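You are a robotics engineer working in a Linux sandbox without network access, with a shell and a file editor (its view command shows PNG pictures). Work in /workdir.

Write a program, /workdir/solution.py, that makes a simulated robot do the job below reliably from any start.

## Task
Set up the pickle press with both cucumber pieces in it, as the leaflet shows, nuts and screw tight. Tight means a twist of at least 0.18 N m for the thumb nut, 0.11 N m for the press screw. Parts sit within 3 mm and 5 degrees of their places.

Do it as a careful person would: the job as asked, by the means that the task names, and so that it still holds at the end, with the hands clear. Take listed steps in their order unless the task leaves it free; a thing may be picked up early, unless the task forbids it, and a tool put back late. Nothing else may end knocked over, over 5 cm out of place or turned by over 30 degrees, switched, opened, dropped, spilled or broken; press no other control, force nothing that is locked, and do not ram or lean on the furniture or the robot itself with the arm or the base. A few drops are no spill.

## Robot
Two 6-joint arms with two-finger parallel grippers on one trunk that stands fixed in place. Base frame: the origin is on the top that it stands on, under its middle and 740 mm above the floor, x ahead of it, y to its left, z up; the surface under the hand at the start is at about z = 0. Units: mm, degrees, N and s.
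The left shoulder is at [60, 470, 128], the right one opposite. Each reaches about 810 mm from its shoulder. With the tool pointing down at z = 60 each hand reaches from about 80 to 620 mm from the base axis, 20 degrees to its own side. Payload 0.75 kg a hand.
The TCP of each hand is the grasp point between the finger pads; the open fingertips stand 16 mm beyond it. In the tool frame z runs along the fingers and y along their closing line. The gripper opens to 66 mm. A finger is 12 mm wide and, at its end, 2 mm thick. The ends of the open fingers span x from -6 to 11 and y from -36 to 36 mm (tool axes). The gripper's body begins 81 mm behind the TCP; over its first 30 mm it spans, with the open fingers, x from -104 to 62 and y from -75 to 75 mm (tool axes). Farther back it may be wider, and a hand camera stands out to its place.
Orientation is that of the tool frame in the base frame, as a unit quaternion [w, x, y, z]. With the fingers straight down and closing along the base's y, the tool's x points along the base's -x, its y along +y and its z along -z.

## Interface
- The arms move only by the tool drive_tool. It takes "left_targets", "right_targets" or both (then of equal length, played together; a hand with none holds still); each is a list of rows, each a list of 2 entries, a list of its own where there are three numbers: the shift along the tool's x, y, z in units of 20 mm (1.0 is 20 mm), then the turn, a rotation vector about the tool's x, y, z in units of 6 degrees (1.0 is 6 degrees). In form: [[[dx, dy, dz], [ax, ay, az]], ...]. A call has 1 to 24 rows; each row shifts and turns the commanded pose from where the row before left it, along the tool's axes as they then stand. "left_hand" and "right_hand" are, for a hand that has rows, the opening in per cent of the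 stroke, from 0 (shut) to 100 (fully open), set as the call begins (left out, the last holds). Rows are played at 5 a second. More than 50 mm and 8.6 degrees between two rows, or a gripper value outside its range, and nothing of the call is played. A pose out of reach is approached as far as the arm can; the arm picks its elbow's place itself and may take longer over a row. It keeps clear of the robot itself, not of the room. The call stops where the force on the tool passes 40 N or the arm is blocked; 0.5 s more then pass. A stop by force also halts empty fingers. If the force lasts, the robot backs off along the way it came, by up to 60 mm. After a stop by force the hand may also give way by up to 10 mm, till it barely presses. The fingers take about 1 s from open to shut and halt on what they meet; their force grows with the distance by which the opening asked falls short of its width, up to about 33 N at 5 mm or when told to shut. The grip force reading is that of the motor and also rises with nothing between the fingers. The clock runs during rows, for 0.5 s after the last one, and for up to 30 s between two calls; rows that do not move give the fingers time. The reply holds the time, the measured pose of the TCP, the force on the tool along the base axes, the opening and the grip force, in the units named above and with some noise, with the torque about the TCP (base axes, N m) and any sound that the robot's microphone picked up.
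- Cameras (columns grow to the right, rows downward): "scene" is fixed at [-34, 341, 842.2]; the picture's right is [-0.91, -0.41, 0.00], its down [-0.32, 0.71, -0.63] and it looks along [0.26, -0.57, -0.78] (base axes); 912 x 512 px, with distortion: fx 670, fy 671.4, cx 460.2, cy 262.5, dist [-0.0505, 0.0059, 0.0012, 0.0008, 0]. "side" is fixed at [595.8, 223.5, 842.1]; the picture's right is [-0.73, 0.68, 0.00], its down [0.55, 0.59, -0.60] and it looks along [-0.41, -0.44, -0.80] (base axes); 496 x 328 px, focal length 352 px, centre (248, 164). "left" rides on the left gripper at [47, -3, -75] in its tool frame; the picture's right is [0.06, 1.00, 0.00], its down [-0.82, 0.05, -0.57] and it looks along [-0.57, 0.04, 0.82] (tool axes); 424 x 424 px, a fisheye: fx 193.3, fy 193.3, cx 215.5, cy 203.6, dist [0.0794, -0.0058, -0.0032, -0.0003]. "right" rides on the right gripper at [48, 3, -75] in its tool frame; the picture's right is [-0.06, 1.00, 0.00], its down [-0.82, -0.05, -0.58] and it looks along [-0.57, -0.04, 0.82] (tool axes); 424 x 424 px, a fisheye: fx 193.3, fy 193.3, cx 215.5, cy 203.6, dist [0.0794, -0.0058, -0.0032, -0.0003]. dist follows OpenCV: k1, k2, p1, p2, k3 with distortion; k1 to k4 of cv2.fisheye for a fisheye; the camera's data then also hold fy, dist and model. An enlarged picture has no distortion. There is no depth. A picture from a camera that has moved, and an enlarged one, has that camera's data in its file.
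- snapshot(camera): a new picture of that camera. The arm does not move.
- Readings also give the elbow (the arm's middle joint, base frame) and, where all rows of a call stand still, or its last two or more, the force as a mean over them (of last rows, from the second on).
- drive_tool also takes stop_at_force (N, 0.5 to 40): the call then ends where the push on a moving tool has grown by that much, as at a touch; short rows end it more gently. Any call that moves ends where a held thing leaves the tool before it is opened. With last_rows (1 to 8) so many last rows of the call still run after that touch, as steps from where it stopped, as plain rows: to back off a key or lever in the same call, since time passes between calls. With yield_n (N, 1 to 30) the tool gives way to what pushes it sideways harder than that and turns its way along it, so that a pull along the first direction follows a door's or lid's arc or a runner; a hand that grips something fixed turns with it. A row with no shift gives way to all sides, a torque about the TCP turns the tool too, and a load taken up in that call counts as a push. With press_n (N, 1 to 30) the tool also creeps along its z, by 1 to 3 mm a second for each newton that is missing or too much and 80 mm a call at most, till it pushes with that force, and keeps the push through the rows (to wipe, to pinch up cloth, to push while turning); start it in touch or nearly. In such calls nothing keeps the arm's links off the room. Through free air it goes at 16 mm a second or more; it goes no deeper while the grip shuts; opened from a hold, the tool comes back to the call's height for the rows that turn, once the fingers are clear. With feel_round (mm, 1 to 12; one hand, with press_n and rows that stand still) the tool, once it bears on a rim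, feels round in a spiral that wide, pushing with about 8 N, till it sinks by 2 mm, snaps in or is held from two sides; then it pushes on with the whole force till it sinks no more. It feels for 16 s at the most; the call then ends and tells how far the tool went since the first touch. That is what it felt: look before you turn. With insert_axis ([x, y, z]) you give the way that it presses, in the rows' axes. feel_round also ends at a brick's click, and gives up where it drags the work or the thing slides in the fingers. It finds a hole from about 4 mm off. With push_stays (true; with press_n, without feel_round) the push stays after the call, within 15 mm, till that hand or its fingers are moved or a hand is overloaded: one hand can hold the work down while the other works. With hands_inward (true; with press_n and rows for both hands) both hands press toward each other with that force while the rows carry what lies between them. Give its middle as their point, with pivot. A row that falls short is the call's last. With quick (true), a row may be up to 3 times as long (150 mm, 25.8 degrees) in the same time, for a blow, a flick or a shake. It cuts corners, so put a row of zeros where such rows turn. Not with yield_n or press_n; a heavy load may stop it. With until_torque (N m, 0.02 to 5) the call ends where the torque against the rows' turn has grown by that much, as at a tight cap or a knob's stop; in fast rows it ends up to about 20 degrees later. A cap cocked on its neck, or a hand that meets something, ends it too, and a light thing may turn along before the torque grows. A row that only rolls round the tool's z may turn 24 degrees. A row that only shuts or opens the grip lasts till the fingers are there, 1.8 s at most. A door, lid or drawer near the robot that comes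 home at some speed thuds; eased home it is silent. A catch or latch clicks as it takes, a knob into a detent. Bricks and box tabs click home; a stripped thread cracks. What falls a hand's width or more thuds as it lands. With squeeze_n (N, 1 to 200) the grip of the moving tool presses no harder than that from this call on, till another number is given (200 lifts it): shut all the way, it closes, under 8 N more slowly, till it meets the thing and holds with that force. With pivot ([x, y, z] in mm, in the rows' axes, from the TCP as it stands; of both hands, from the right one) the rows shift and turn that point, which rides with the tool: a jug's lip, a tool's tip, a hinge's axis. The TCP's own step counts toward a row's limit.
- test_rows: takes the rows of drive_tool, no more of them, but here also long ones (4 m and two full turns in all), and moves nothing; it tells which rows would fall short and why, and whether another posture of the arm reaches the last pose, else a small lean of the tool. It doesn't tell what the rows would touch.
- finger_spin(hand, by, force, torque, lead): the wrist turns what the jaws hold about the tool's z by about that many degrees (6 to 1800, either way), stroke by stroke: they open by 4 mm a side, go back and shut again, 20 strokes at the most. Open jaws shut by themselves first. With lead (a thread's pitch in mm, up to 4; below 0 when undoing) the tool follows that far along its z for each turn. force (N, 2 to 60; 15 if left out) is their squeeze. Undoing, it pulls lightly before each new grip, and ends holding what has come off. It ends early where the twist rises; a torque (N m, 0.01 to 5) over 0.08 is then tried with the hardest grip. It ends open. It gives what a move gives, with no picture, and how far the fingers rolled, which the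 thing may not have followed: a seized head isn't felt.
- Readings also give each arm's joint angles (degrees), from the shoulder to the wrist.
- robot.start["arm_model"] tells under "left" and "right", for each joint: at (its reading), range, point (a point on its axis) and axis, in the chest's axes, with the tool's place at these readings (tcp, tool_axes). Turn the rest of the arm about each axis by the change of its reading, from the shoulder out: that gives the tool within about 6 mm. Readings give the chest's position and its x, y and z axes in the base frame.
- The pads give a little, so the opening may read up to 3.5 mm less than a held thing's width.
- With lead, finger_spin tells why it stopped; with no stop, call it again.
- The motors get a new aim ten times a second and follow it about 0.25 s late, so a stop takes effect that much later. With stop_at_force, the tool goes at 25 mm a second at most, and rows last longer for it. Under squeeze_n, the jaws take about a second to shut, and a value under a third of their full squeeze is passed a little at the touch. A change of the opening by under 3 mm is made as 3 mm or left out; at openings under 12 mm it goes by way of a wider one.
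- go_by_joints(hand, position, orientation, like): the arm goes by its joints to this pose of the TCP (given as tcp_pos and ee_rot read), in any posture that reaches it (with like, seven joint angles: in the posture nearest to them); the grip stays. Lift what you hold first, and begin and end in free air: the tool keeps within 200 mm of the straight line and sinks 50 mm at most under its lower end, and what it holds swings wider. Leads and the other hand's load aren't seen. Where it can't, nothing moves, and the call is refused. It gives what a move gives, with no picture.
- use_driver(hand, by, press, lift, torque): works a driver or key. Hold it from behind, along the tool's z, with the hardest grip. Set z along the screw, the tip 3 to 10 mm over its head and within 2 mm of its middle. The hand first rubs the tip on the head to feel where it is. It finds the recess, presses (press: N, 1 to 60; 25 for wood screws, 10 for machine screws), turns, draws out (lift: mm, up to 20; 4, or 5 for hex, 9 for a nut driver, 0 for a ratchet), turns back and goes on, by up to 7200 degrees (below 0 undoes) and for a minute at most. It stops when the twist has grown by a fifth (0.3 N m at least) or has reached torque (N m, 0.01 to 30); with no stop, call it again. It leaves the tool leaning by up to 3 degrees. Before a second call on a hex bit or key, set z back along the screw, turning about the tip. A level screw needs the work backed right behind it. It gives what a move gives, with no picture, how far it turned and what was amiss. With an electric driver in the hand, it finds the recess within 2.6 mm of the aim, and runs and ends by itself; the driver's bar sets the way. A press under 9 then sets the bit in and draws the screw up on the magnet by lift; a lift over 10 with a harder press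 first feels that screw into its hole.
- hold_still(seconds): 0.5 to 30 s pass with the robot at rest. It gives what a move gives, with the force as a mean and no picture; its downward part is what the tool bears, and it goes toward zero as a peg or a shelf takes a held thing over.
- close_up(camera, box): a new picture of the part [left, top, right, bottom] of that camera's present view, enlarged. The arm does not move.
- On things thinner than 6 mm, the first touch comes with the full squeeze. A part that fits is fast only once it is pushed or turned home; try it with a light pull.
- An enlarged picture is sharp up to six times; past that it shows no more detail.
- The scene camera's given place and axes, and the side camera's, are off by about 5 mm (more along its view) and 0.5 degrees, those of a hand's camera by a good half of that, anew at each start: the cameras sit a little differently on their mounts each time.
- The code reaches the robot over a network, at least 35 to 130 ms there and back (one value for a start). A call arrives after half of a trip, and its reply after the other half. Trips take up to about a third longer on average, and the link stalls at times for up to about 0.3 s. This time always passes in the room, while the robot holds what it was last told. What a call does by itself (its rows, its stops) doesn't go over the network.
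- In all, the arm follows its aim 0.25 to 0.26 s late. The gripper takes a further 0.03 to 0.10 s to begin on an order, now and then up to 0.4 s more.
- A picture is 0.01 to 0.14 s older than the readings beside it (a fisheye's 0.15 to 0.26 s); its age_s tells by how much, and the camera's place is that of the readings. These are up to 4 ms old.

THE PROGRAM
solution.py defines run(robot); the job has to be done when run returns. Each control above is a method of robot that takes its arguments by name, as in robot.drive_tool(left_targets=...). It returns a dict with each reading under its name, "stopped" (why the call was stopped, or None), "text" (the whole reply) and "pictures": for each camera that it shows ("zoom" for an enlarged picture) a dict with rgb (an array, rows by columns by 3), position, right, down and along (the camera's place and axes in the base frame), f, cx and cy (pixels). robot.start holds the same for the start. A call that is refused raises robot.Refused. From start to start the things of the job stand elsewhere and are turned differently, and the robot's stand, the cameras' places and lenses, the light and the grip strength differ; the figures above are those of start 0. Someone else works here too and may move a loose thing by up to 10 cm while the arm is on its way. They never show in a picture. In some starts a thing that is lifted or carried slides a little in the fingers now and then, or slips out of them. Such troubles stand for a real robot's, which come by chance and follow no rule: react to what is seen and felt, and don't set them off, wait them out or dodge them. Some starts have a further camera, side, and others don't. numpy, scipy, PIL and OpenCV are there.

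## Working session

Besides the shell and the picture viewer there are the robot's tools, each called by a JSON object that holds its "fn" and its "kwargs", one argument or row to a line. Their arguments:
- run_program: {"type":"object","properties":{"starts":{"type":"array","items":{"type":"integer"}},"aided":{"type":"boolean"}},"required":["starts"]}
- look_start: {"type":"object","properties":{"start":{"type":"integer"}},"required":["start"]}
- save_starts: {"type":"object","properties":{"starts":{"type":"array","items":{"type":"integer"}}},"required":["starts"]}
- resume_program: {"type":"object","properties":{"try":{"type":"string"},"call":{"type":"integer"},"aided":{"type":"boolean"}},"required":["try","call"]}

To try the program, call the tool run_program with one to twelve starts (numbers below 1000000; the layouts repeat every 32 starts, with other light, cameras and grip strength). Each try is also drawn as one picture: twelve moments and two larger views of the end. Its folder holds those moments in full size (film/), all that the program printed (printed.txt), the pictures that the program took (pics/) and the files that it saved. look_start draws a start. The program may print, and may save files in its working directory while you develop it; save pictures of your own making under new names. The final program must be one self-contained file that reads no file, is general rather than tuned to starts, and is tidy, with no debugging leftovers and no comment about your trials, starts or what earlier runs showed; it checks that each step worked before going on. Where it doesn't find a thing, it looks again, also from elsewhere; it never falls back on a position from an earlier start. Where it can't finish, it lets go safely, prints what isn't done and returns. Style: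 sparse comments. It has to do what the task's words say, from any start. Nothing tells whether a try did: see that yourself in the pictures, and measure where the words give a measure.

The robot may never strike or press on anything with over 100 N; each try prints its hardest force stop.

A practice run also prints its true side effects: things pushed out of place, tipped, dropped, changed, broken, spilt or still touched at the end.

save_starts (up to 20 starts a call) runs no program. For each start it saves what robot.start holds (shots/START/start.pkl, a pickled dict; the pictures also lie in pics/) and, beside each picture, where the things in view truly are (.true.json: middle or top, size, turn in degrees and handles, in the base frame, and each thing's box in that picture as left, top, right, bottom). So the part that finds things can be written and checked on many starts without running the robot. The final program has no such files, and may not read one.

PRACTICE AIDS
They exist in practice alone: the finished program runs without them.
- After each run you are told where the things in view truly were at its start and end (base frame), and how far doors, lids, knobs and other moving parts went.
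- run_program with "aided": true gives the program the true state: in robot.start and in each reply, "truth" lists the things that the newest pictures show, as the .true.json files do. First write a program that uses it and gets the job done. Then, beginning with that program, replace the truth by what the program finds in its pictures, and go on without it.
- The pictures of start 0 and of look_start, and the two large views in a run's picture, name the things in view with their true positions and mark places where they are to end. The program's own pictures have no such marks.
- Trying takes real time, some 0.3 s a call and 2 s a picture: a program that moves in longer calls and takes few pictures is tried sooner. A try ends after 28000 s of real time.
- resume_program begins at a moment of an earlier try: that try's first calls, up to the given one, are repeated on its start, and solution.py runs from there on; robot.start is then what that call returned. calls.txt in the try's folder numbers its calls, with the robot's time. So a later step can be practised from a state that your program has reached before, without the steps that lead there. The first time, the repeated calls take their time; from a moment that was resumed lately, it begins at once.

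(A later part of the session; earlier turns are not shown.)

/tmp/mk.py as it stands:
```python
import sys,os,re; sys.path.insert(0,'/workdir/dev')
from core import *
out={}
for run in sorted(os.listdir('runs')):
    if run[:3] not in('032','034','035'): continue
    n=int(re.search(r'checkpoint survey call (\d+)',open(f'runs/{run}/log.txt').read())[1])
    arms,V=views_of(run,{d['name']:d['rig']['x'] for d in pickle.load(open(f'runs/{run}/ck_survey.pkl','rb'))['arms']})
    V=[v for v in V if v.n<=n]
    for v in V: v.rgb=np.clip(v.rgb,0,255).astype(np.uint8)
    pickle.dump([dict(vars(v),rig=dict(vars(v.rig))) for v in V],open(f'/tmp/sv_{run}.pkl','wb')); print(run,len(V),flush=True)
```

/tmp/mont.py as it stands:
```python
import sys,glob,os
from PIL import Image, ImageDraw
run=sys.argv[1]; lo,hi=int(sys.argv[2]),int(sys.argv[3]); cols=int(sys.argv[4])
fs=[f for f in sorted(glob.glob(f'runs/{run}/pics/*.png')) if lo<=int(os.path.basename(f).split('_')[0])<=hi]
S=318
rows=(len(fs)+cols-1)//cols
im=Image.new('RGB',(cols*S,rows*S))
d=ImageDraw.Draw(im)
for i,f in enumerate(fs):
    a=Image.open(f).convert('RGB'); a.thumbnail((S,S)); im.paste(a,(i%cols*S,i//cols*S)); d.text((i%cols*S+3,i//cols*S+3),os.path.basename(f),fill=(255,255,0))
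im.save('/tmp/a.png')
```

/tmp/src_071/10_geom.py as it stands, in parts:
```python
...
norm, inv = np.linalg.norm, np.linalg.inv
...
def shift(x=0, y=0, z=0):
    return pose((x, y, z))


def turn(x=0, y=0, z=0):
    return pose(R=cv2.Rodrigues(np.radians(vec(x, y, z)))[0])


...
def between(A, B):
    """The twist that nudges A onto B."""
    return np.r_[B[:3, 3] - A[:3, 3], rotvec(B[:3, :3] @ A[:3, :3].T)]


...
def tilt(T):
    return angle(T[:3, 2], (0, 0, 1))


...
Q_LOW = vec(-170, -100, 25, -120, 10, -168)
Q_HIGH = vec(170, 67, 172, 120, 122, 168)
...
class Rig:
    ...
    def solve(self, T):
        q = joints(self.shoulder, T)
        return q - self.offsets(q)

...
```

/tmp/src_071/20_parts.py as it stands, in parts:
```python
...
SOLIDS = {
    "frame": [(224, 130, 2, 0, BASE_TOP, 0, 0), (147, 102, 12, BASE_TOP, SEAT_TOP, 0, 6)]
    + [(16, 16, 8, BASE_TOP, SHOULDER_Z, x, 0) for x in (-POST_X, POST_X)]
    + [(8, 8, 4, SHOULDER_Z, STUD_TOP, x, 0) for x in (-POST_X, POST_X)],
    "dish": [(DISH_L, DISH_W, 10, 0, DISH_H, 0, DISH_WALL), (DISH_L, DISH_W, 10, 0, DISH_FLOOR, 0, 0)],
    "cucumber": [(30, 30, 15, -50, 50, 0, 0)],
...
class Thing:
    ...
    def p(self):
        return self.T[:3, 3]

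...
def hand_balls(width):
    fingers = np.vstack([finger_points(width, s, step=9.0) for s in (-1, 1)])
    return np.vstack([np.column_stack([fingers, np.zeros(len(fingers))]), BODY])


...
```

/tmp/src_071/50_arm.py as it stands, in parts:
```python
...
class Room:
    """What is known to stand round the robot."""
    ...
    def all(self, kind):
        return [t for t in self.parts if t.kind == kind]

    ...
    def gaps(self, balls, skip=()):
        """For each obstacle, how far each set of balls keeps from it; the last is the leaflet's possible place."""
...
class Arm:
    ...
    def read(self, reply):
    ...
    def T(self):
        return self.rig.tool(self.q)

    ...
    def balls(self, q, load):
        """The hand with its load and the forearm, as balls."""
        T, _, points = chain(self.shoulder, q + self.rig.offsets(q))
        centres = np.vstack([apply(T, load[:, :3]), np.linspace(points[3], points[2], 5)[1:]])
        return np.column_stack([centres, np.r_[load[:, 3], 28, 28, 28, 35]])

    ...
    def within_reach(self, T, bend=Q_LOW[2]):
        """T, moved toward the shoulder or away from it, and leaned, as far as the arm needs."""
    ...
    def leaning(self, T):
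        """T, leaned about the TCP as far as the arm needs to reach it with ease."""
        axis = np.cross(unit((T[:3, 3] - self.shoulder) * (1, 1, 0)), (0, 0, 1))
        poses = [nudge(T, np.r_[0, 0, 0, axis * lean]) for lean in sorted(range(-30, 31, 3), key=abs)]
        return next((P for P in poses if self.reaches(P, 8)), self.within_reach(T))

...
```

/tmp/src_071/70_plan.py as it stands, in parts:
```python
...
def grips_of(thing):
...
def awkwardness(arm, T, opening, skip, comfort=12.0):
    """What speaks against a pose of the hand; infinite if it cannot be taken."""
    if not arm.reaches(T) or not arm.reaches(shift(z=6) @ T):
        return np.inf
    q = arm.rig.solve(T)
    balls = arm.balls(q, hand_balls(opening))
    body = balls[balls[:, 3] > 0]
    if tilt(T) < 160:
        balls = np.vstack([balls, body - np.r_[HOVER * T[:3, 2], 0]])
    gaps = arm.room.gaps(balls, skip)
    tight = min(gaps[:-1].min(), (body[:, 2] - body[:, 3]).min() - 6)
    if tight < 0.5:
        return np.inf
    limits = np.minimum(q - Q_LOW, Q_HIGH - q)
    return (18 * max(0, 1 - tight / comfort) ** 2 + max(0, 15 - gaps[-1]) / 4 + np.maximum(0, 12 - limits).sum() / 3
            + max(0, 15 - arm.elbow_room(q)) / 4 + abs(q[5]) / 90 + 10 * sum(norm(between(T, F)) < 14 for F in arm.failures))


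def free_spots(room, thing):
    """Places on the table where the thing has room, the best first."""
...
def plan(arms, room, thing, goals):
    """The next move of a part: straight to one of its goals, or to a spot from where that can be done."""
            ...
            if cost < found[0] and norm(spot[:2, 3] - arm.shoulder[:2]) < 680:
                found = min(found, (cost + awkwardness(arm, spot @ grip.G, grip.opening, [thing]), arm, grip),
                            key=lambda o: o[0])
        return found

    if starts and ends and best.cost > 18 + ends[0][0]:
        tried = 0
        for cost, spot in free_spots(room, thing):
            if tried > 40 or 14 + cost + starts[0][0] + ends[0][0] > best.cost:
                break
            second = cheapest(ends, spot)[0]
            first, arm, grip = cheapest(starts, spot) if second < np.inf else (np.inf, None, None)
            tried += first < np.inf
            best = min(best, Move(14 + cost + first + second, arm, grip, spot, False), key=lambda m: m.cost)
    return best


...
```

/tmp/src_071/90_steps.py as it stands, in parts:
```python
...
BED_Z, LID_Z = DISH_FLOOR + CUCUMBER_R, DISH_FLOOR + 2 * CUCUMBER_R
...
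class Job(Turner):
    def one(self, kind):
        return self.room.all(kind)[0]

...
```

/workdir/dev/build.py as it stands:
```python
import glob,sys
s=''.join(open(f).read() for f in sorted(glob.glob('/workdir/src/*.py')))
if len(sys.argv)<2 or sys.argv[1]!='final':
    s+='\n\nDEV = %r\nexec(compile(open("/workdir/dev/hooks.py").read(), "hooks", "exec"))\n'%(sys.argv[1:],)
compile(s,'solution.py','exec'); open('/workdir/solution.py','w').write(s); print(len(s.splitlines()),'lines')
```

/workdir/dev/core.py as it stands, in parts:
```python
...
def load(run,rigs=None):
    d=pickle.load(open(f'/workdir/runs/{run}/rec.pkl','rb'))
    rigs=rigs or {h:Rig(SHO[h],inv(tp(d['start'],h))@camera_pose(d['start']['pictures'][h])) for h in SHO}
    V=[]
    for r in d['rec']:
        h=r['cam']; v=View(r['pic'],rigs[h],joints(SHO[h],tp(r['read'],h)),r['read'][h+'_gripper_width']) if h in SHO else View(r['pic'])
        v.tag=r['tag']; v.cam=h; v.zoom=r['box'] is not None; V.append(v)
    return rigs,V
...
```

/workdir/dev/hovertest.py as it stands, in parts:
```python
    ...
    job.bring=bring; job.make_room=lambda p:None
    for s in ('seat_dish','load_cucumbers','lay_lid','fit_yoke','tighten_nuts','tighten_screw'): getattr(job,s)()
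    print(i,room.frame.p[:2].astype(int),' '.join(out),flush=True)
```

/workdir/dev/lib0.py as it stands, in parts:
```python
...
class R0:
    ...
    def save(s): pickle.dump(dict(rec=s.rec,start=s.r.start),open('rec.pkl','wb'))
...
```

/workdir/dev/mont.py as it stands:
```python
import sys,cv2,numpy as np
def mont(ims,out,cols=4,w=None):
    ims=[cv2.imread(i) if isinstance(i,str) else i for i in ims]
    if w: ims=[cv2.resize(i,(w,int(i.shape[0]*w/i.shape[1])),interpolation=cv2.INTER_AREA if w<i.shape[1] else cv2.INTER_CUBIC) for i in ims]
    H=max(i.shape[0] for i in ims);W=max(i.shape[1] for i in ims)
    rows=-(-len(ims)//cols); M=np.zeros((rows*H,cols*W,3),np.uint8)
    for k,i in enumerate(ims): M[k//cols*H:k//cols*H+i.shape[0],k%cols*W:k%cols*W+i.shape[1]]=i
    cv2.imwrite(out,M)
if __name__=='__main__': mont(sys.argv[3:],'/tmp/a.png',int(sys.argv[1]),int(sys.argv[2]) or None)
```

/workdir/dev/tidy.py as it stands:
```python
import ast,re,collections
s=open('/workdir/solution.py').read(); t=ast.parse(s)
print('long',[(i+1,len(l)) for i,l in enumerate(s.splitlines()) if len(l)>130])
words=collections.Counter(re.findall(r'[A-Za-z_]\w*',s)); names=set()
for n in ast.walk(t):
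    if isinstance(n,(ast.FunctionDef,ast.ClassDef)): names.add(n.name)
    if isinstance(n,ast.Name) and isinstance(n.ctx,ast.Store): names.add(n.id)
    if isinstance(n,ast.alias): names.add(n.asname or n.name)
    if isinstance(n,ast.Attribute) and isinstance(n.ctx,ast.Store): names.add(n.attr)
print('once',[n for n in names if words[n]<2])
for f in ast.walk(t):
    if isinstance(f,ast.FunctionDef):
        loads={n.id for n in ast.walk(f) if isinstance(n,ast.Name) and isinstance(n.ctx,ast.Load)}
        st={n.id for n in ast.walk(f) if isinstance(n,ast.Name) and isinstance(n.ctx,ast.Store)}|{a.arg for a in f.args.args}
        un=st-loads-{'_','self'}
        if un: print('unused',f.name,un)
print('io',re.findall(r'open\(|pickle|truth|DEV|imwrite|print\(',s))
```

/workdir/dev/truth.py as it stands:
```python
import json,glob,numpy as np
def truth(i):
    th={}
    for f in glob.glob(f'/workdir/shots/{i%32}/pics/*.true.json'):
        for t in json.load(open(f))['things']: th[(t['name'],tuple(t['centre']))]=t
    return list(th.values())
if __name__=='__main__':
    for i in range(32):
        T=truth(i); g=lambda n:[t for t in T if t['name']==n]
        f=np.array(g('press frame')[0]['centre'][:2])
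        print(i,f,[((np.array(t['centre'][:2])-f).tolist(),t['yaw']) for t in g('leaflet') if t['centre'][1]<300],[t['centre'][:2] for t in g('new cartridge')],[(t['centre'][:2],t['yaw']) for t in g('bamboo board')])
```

```bash
cd /workdir; cat > /tmp/p216.py <<'E'
import sys; sys.path.insert(0,'/workdir/dev')
from core import *
def restore(path):
    st=pickle.load(open(path,'rb')); new=lambda c,d:(lambda o:(vars(o).update(d),o)[1])(c.__new__(c))
    job=Job.__new__(Job); job.room=room=Room(); job.views=[]; job.guide=None; room.parts=[new(Thing,dict(d,solids=SOLIDS[d['kind']])) for d in st['parts']]; room.frame=room.all('frame')[0]; room.home=room.frame.p.copy()
    job.placed=[room.parts[i] for i in st['placed']]; job.arms=[]
    for d in st['arms']:
        a=new(Arm,dict(d,failures=[])); a.rig=new(Rig,d['rig']); a.room=room; job.arms.append(a)
    return job
job=restore('runs/073_start216/ck_seat_dish.pkl'); room=job.room
for t in room.parts: print(t.kind,t.p)
dish=job.one('dish'); piece=room.all('cucumber')[0]
goals=[dish.T @ shift(0, 17 * s, BED_Z + 4) @ turn(x=s * roll) @ turn(z=flip) @ turn(y=90) for s in (-1,1) for roll in (10, 24, 38) for flip in (0, 180)]
m=plan(job.arms,room,piece,goals); print(m.cost,m.arm.name,m.final,m.grip.cost)
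arm=m.arm
print('start',awkwardness(arm,piece.T@m.grip.G,m.grip.opening,[piece]),'end',awkwardness(arm,m.goal@m.grip.G,34,room.all('cucumber'),3))
T0=shift(z=62)@m.goal@m.grip.G; T=arm.leaning(T0); print(between(T0,T),arm.rig.solve(T0),arm.rig.solve(T),arm.rig.solve(m.goal@m.grip.G))
for P in (m.goal@m.grip.G,T0,T,arm.within_reach(T0)):
    b=arm.balls(arm.rig.solve(P),hand_balls(30)); print(P[:3,3],room.gaps(b[b[:,3]>0],[piece]))
S=sorted([(g.cost+awkwardness(a,piece.T@g.G,g.opening,[piece]),a.name,180-tilt(piece.T@g.G)) for a in job.arms for g in grips_of(piece)])[:5]; print(S)
print([(round(c,1),T[:2,3]) for c,T in free_spots(room,piece)[:12]])
E
python3 /tmp/p216.py
```

```text
frame [ 397.66 -122.96    1.22]
cucumber [447.66  48.07  14.73]
cucumber [156.63  37.4   13.73]
board [278.86  92.67  -0.68]
screw [ 127.41 -115.85   21.6 ]
yoke [ 274.12 -107.44   -0.74]
lid [ 435.52 -376.45    0.24]
stand [ 301.88 -301.46   -0.22]
nut [ 220.27 -381.87   -0.26]
nut [ 145.07 -239.59   -0.42]
dish [ 398.27 -122.91   23.29]
cartridge [338.71 297.84  -0.26]
29.061946474268268 left True 12.166666666666668
start 2.5322240110820515 end 14.36305579651955
[ 0.    0.    0.   -5.2  -2.99 -0.  ] [-61.59  64.42  11.54   6.27  69.18  38.12] [-61.63  51.26  39.85   7.99  48.16  35.26] [-61.59  58.98  34.26   7.38  52.    35.96]
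[ 411.06 -142.05   55.71] [  5.17 163.66 132.81 146.83  79.45 222.22 178.22 271.39 213.82  10.8  172.84 216.92 292.27 187.13 371.76 100.8 ]
[ 411.06 -142.05  117.71] [ 27.81 188.8  172.47 184.58 139.25 267.65 214.98 308.6  245.16  72.7  153.11 216.48 318.3  178.19 372.11 128.83]
[ 411.06 -142.05  117.71] [ 19.27 189.48 167.82 177.05 129.94 268.04 212.78 307.33 240.65  64.16 202.88 218.09 321.38 194.1  384.69 131.54]
[ 408.21 -136.77  117.71] [ 25.9  195.18 173.7  183.37 138.83 272.13 218.84 311.96 246.11  72.85 181.5  217.34 319.98 191.12 377.04 131.24]
[(np.float64(4.2289597615895955), 'left', np.float64(15.594899024700482)), (np.float64(4.242291808954219), 'left', np.float64(0.4051009752994901)), (np.float64(4.3457681644148085), 'left', np.float64(0.4051009752994901)), (np.float64(4.739491276783648), 'left', np.float64(0.4051009752995185)), (np.float64(6.902247390722553), 'left', np.float64(15.594899024700453))]
[(np.float64(0.4), array([430., 100.])), (np.float64(0.4), array([430., 100.])), (np.float64(0.4), array([405., 100.])), (np.float64(0.4), array([405., 100.])), (np.float64(0.5), array([430., 125.])), (np.float64(0.5), array([430., 125.])), (np.float64(0.6), array([405., 125.])), (np.float64(0.6), array([405., 125.])), (np.float64(0.7), array([430., 150.])), (np.float64(0.7), array([430., 150.])), (np.float64(0.7), array([405., 150.])), (np.float64(0.7), array([405., 150.]))]
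```

```bash
cd /workdir; cat > /tmp/mont2.py <<'E'
import sys,glob,os
from PIL import Image, ImageDraw
run=sys.argv[1]; lo,hi=int(sys.argv[2]),int(sys.argv[3]); cols=int(sys.argv[4]); S=int(sys.argv[5])
fs=[f for f in sorted(glob.glob(f'runs/{run}/pics/*.png')) if lo<=int(os.path.basename(f).split('_')[0])<=hi and 'zoom' not in f]
rows=(len(fs)+cols-1)//cols
im=Image.new('RGB',(cols*S,rows*S))
d=ImageDraw.Draw(im)
for i,f in enumerate(fs):
    a=Image.open(f).convert('RGB'); a.thumbnail((S,S)); im.paste(a,(i%cols*S,i//cols*S)); d.text((i%cols*S+3,i//cols*S+3),os.path.basename(f)[:-4],fill=(255,255,0))
im.save('/tmp/a.png'); print(len(fs))
E
python3 /tmp/mont2.py 072_start227 61 999 10 190
```

```text
72
```

View /tmp/a.png

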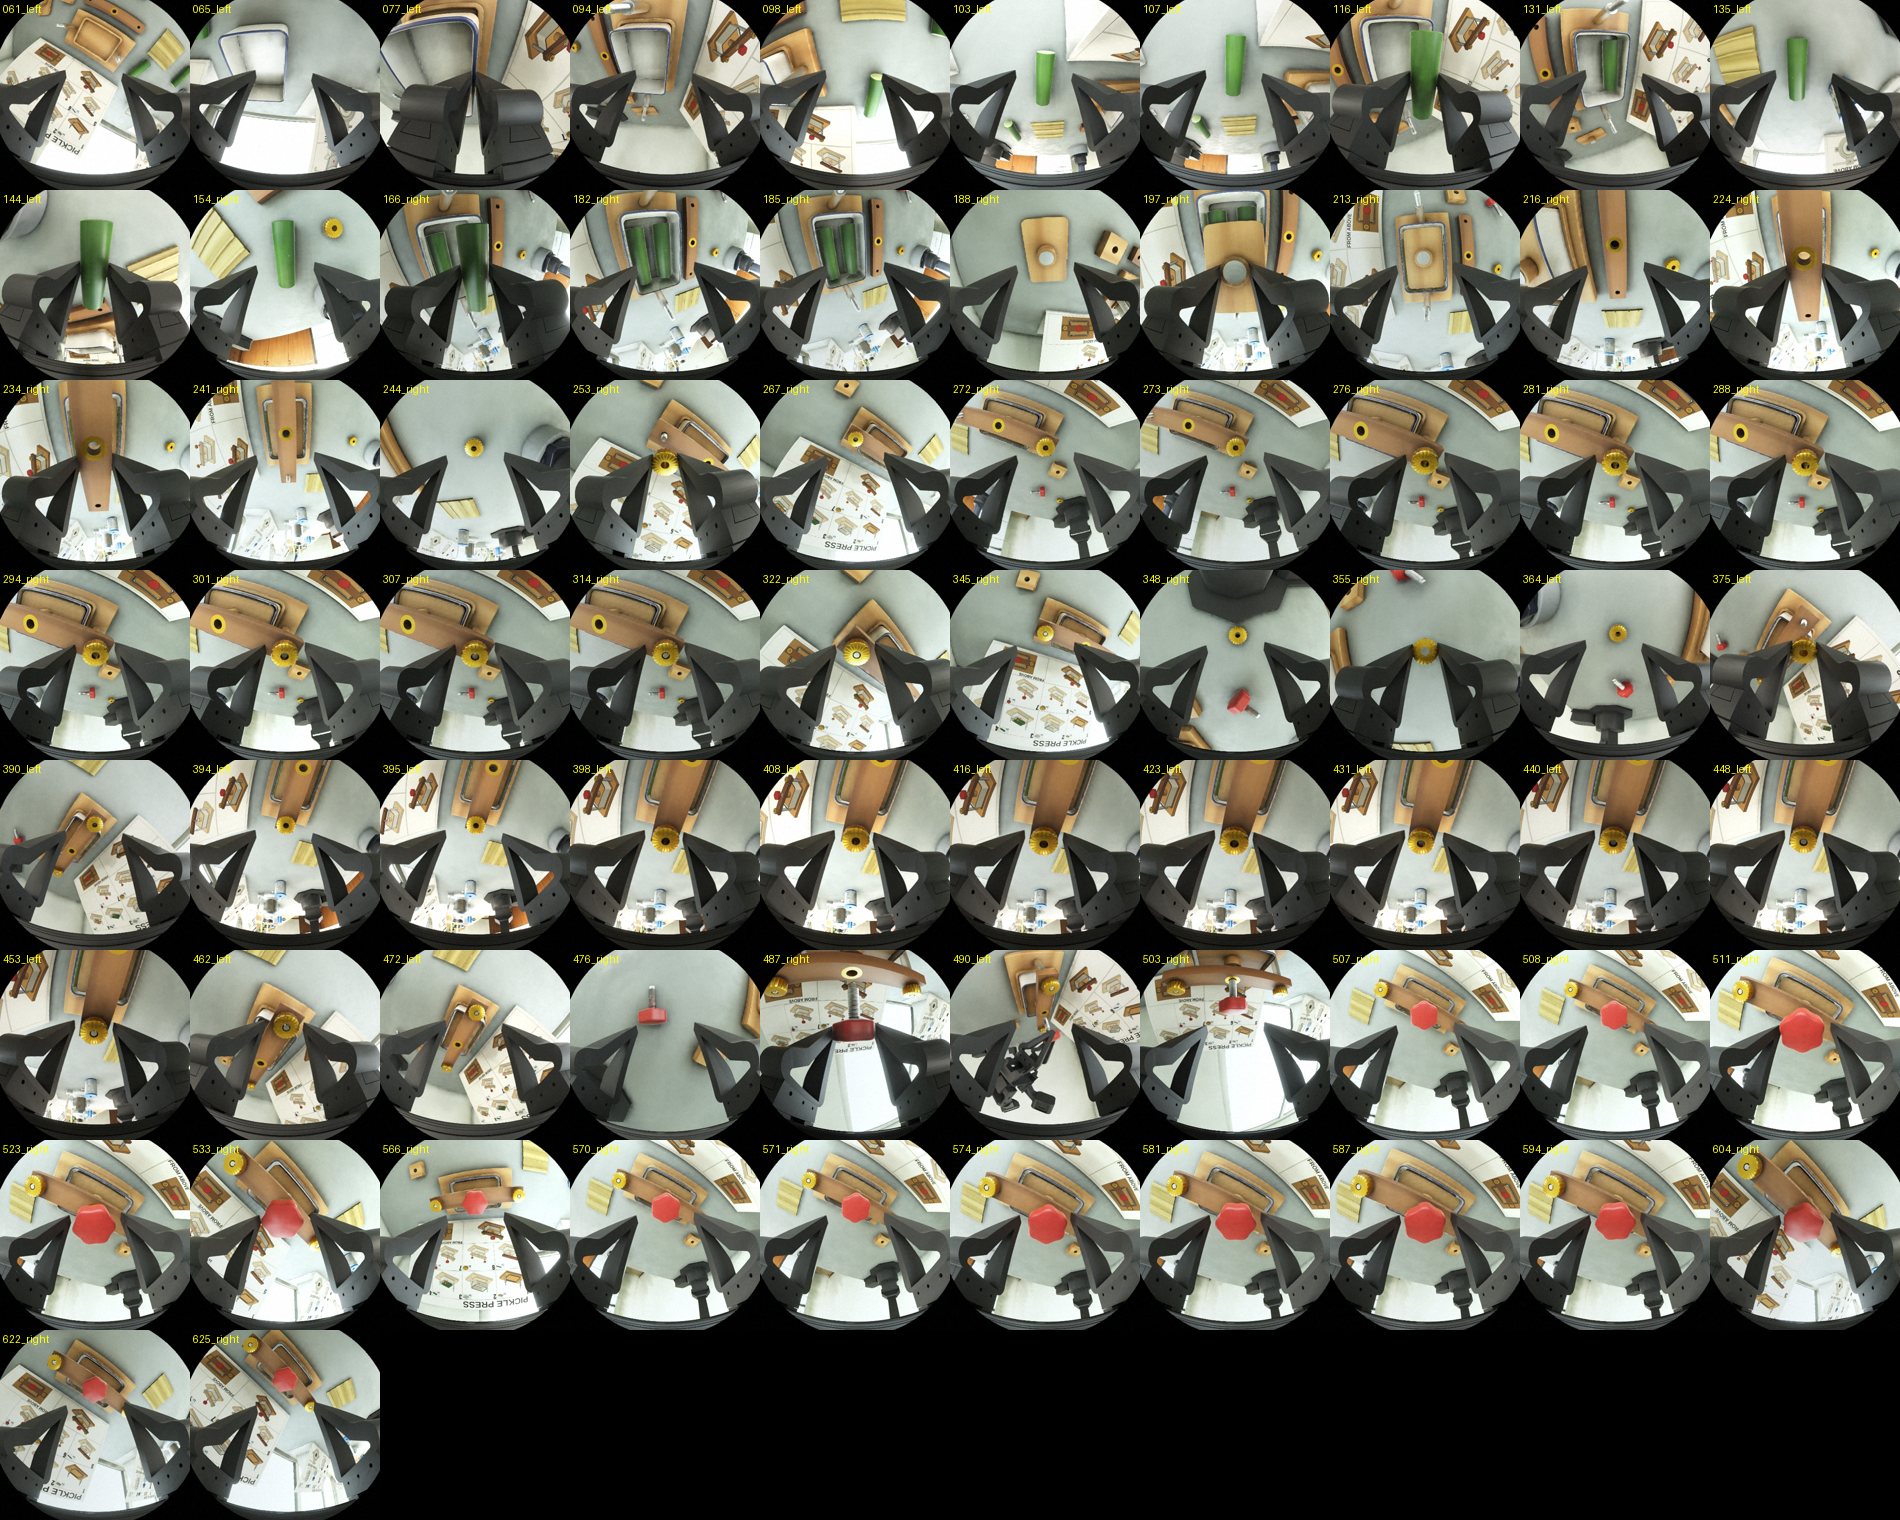

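```bash
cd /workdir; grep -n "tried" src/70_plan.py; python3 - <<'E'
import re
p='/workdir/src/70_plan.py'; s=open(p).read()
s=s.replace("if tried > 40 or 14 + cost + starts[0][0] + ends[0][0] > best.cost:","if tried > (40 if best.cost < 24 else 300) or 14 + cost + starts[0][0] + ends[0][0] > best.cost:")
open(p,'w').write(s)
E
sed -i 's/^m=plan(job.arms,room,piece,goals); print/t0=time.time(); m=plan(job.arms,room,piece,goals); print(time.time()-t0,m.goal[:3,3]); print/' /tmp/p216.py; python3 /tmp/p216.py | sed -n 13,15p
```

```text
150:        tried = 0
152:            if tried > 40 or 14 + cost + starts[0][0] + ends[0][0] > best.cost:
156:            tried += first < np.inf
10.852834463119507 [ 415.21 -122.75   46.33]
29.061946474268268 left True 12.166666666666668
start 2.5322240110820515 end 14.36305579651955
```

```bash
cd /workdir; cat >> /tmp/p216.py <<'E'
thing=piece; arms=job.arms; skip=room.all('cucumber')
starts,ends=[],[]
for arm, grip in itertools.product(arms, grips_of(thing)):
    start = grip.cost + awkwardness(arm, thing.T @ grip.G, grip.opening, [thing])
    costs = [awkwardness(arm, goal @ grip.G, grip.width + 4, skip, 3) for goal in goals if grip.final] or [np.inf]
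    starts.append((start, arm, grip)); ends.append((min(costs) + grip.cost, arm, grip))
starts, ends = (sorted((o for o in options if o[0] < np.inf), key=lambda o: o[0])[:40] for options in (starts, ends))
print([(round(c,1),a.name[0],round(g.cost,1)) for c,a,g in starts[:12]]); print([(round(c,1),a.name[0],round(g.cost,1)) for c,a,g in ends[:40]])
def cheapest(options, spot):
    found = np.inf, None, None
    for cost, arm, grip in options:
        if cost < found[0] and norm(spot[:2, 3] - arm.shoulder[:2]) < 680:
            found = min(found, (cost + awkwardness(arm, spot @ grip.G, grip.opening, [thing]), arm, grip),key=lambda o: o[0])
    return found
n=0;best=99
for k,(cost,spot) in enumerate(free_spots(room,thing)):
    second=cheapest(ends,spot)[0]
    if second<np.inf:
        first=cheapest(starts,spot)[0]; n+=first<np.inf
        if 14+cost+first+second<best: best=14+cost+first+second; print(k,n,spot[:2,3],round(cost,1),round(first,1),round(second,1),round(best,1))
    if k>1500: break
E
python3 /tmp/p216.py | tail -22
```

```text
nut [ 220.27 -381.87   -0.26]
nut [ 145.07 -239.59   -0.42]
dish [ 398.27 -122.91   23.29]
cartridge [338.71 297.84  -0.26]
16.112313270568848 [ 415.21 -122.75   46.33]
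29.061946474268268 left True 12.166666666666668
start 2.5322240110820515 end 14.36305579651955
[ 0.    0.    0.   -5.2  -2.99 -0.  ] [-61.59  64.42  11.54   6.27  69.18  38.12] [-61.63  51.26  39.85   7.99  48.16  35.26] [-61.59  58.98  34.26   7.38  52.    35.96]
[ 411.06 -142.05   55.71] [  5.17 163.66 132.81 146.83  79.45 222.22 178.22 271.39 213.82  10.8  172.84 216.92 292.27 187.13 371.76 100.8 ]
[ 411.06 -142.05  117.71] [ 27.81 188.8  172.47 184.58 139.25 267.65 214.98 308.6  245.16  72.7  153.11 216.48 318.3  178.19 372.11 128.83]
[ 411.06 -142.05  117.71] [ 19.27 189.48 167.82 177.05 129.94 268.04 212.78 307.33 240.65  64.16 202.88 218.09 321.38 194.1  384.69 131.54]
[ 408.21 -136.77  117.71] [ 25.9  195.18 173.7  183.37 138.83 272.13 218.84 311.96 246.11  72.85 181.5  217.34 319.98 191.12 377.04 131.24]
[(np.float64(4.2289597615895955), 'left', np.float64(15.594899024700482)), (np.float64(4.242291808954219), 'left', np.float64(0.4051009752994901)), (np.float64(4.3457681644148085), 'left', np.float64(0.4051009752994901)), (np.float64(4.739491276783648), 'left', np.float64(0.4051009752995185)), (np.float64(6.902247390722553), 'left', np.float64(15.594899024700453))]
[(np.float64(0.4), array([430., 100.])), (np.float64(0.4), array([430., 100.])), (np.float64(0.4), array([405., 100.])), (np.float64(0.4), array([405., 100.])), (np.float64(0.5), array([430., 125.])), (np.float64(0.5), array([430., 125.])), (np.float64(0.6), array([405., 125.])), (np.float64(0.6), array([405., 125.])), (np.float64(0.7), array([430., 150.])), (np.float64(0.7), array([430., 150.])), (np.float64(0.7), array([405., 150.])), (np.float64(0.7), array([405., 150.]))]
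[(np.float64(4.2), 'l', 4.0), (np.float64(4.2), 'l', 0.0), (np.float64(4.3), 'l', 4.2), (np.float64(4.7), 'l', 0.0), (np.float64(6.9), 'l', 4.0), (np.float64(7.6), 'l', 7.3), (np.float64(7.6), 'l', 3.3), (np.float64(7.7), 'l', 7.5), (np.float64(8.1), 'l', 3.3), (np.float64(8.3), 'l', 8.0), (np.float64(8.4), 'l', 8.2), (np.float64(8.6), 'l', 4.2)]
[(np.float64(1.2), 'r', 0.0), (np.float64(1.2), 'r', 0.0), (np.float64(4.6), 'r', 3.3), (np.float64(4.6), 'r', 3.3), (np.float64(5.4), 'r', 4.2), (np.float64(5.4), 'r', 4.2), (np.float64(5.4), 'r', 4.2), (np.float64(5.4), 'r', 4.2), (np.float64(6.8), 'r', 5.7), (np.float64(6.8), 'r', 5.7), (np.float64(7.0), 'r', 5.7), (np.float64(7.0), 'r', 5.7), (np.float64(8.7), 'r', 7.5), (np.float64(8.7), 'r', 7.5), (np.float64(8.7), 'r', 7.5), (np.float64(8.7), 'r', 7.5), (np.float64(11.0), 'r', 9.8), (np.float64(11.0), 'r', 9.8), (np.float64(11.0), 'r', 9.8), (np.float64(11.0), 'r', 9.8), (np.float64(11.1), 'r', 9.8), (np.float64(11.1), 'r', 9.8), (np.float64(11.1), 'r', 9.8), (np.float64(11.1), 'r', 9.8), (np.float64(11.6), 'r', 9.7), (np.float64(11.6), 'r', 9.7), (np.float64(11.7), 'r', 4.0), (np.float64(11.7), 'r', 4.0), (np.float64(11.8), 'r', 4.0), (np.float64(11.8), 'r', 4.0), (np.float64(12.1), 'r', 9.7), (np.float64(12.1), 'r', 9.7), (np.float64(12.8), 'r', 9.7), (np.float64(12.8), 'r', 9.7), (np.float64(15.0), 'r', 7.3), (np.float64(15.0), 'r', 7.3), (np.float64(15.1), 'r', 7.3), (np.float64(15.1), 'r', 7.3), (np.float64(15.9), 'r', 8.2), (np.float64(15.9), 'r', 8.2)]
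2 1 [405. 100.] 0.4 4.8 16.0 35.2
70 5 [405.  75.] 1.7 5.7 13.2 34.6
71 6 [405.  75.] 1.7 4.9 13.2 33.7
159 10 [130. 150.] 2.2 5.4 7.9 29.5
160 11 [130. 150.] 2.2 5.1 7.9 29.2
161 12 [130. 150.] 2.2 5.1 7.9 29.2
```

```bash
cd /workdir; cp /tmp/src_071/70_plan.py src/70_plan.py; python3 - <<'E'
p='/workdir/src/70_plan.py'; s=open(p).read()
a='''    gaps = arm.room.gaps(balls, skip)
    tight = min(gaps[:-1].min(), (body[:, 2] - body[:, 3]).min() - 6)
    if tight < 0.5:
        return np.inf
    limits = np.minimum(q - Q_LOW, Q_HIGH - q)
    return (18 * max(0, 1 - tight / comfort) ** 2 + max(0, 15 - gaps[-1]) / 4 + np.maximum(0, 12 - limits).sum() / 3
'''
b='''    gaps = arm.room.gaps(balls[:, None], skip)
    tight = min(gaps[:-1].min(), (body[:, 2] - body[:, 3]).min() - 6)
    if tight < 0.5:
        return np.inf
    cramped = 18 * max(0, 1 - tight / comfort) ** 2 + max(0, 15 - comfort - gaps[:-1, balls[:, 3] > 0].min()) * (comfort < 12)
    limits = np.minimum(q - Q_LOW, Q_HIGH - q)
    return (cramped + max(0, 15 - gaps[-1].min()) / 4 + np.maximum(0, 12 - limits).sum() / 3
'''
assert a in s
b=b.replace('''    cramped = 18 * max(0, 1 - tight / comfort) ** 2 + max(0, 15 - comfort - gaps[:-1, balls[:, 3] > 0].min()) * (comfort < 12)
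''','''    cramped = 18 * max(0, 1 - tight / comfort) ** 2
    if comfort < 12:  # only the fingers can do with so little room
        cramped += max(0, 12 - gaps[:-1, balls[:, 3] > 0].min())
''')
open(p,'w').write(s.replace(a,b))
E
python3 /tmp/p216.py | sed -n 13,15p; sed -i "s/for s in ('seat_dish','load_cucumbers','lay_lid','fit_yoke','tighten_nuts','tighten_screw')/for s in ('seat_dish','load_cucumbers')/" dev/hovertest.py; time (seq 0 31 | OMP_NUM_THREADS=1 xargs -P 2 -n 4 python3 dev/hovertest.py 2>&1 | sort -n)
```

```text
10.576510429382324 [130. 150.  15.]
29.155790330543923 left False 0.0
start 4.242291808954219 end 0.8173671897357262
0 [ 395 -170] di:r5/16 cu:r2/0 cu:r8/0
1 [295 -70] di:l1/0[+3 gap 52 at goal 42] cu:l2/0 cu:l22/16
2 [345 -70] di:l5/16 cu:l3/0[+6 gap 54 at goal 23] cu:l*19/0 cu:r2/0
3 [345 -70] di:l8/16[+3 gap 30 at goal 24] cu:l2/0[+6 gap 54 at goal 23] cu:r19/15
4 [395 -70] di:l5/16 cu:l7/0[+3 gap 56 at goal 27] cu:r2/0
5 [ 395 -120] di:l9/28 cu:r7/15 cu:r17/0
6 [ 345 -120] di:l9/16[+3 gap 33 at goal 24] cu:l14/0[+6 gap 45 at goal 22] cu:r2/0
7 [345 -70] di:l6/16 cu:l2/0[+6 gap 54 at goal 23] cu:l*19/0 cu:r2/0
8 [345 -70] di:l5/16 cu:r1/0 cu:l*21/0 cu:r2/0
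9 [ 345 -170] di:r1/0 cu:r2/0 cu:r8/0
10 [345 -70] di:l5/16 cu:l5/0[+6 gap 54 at goal 23] cu:l*21/0 cu:r2/0
11 [ 395 -170] di:r9/28 cu:l*23/0 cu:r8/15 cu:r2/0
12 [ 395 -120] di:l9/28 cu:r22/22 cu:r2/0
13 [345 -70] di:l5/16 cu:r1/0 cu:l*18/0 cu:r2/0
14 [345 -70] di:l5/16 cu:r1/0 cu:l*23/0 cu:r2/0
15 [345 -70] di:l6/16 cu:l2/0[+6 gap 54 at goal 23] cu:l*18/0 cu:r2/0
16 [ 345 -120] di:r5/16 cu:r2/0 cu:l*20/0 cu:r2/0
17 [ 345 -120] di:l9/16[+3 gap 33 at goal 24] cu:r2/0 cu:l*19/0 cu:r2/0
18 [395 -70] di:l5/16 cu:r1/0 cu:l*24/0 cu:r2/0
19 [345 -70] di:l5/16 cu:r2/0 cu:l*23/0 cu:r2/0
20 [395 -70] di:l5/16 cu:l7/0[+3 gap 56 at goal 27] cu:r2/0
21 [345 -70] di:l5/16 cu:l2/0[+6 gap 54 at goal 23] cu:l*24/0 cu:r2/0
22 [395 -70] di:l5/16 cu:l6/0[+3 gap 56 at goal 27] cu:r2/0
23 [ 395 -120] di:l25/28 cu:r2/0 cu:l*21/0 cu:r2/0
24 [ 395 -120] di:l9/28 cu:r2/0 cu:l*21/0 cu:r2/0
25 [345 -70] di:l5/16 cu:l2/0[+6 gap 54 at goal 23] cu:r8/0
26 [ 395 -120] di:l10/28 cu:l*24/0 cu:r8/15 cu:r8/0
27 [ 345 -120] di:l9/16[+3 gap 33 at goal 24] cu:r7/0 cu:r7/0
28 [345 -70] di:l6/16 cu:l3/0[+6 gap 54 at goal 23] cu:l*18/0 cu:r2/0
29 [ 395 -120] di:l9/28 cu:r8/0 cu:r8/15
30 [ 395 -120] di:l9/28 cu:r2/0 cu:r10/15
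31 [ 395 -120] di:l9/28 cu:r15/0 cu:r2/0
real	3m27.020s
user	6m43.583s
sys	0m0.736s
```

```bash
cd /workdir; python3 dev/build.py final; python3 dev/tidy.py; rm -rf /tmp/src_074; cp -r src /tmp/src_074; cp solution.py /tmp/solution_final_074.py
```

```text
2098 lines
long []
once ['run']
unused edges {'origin'}
io ['pickle', 'print(', 'print(', 'print(', 'pickle']
```

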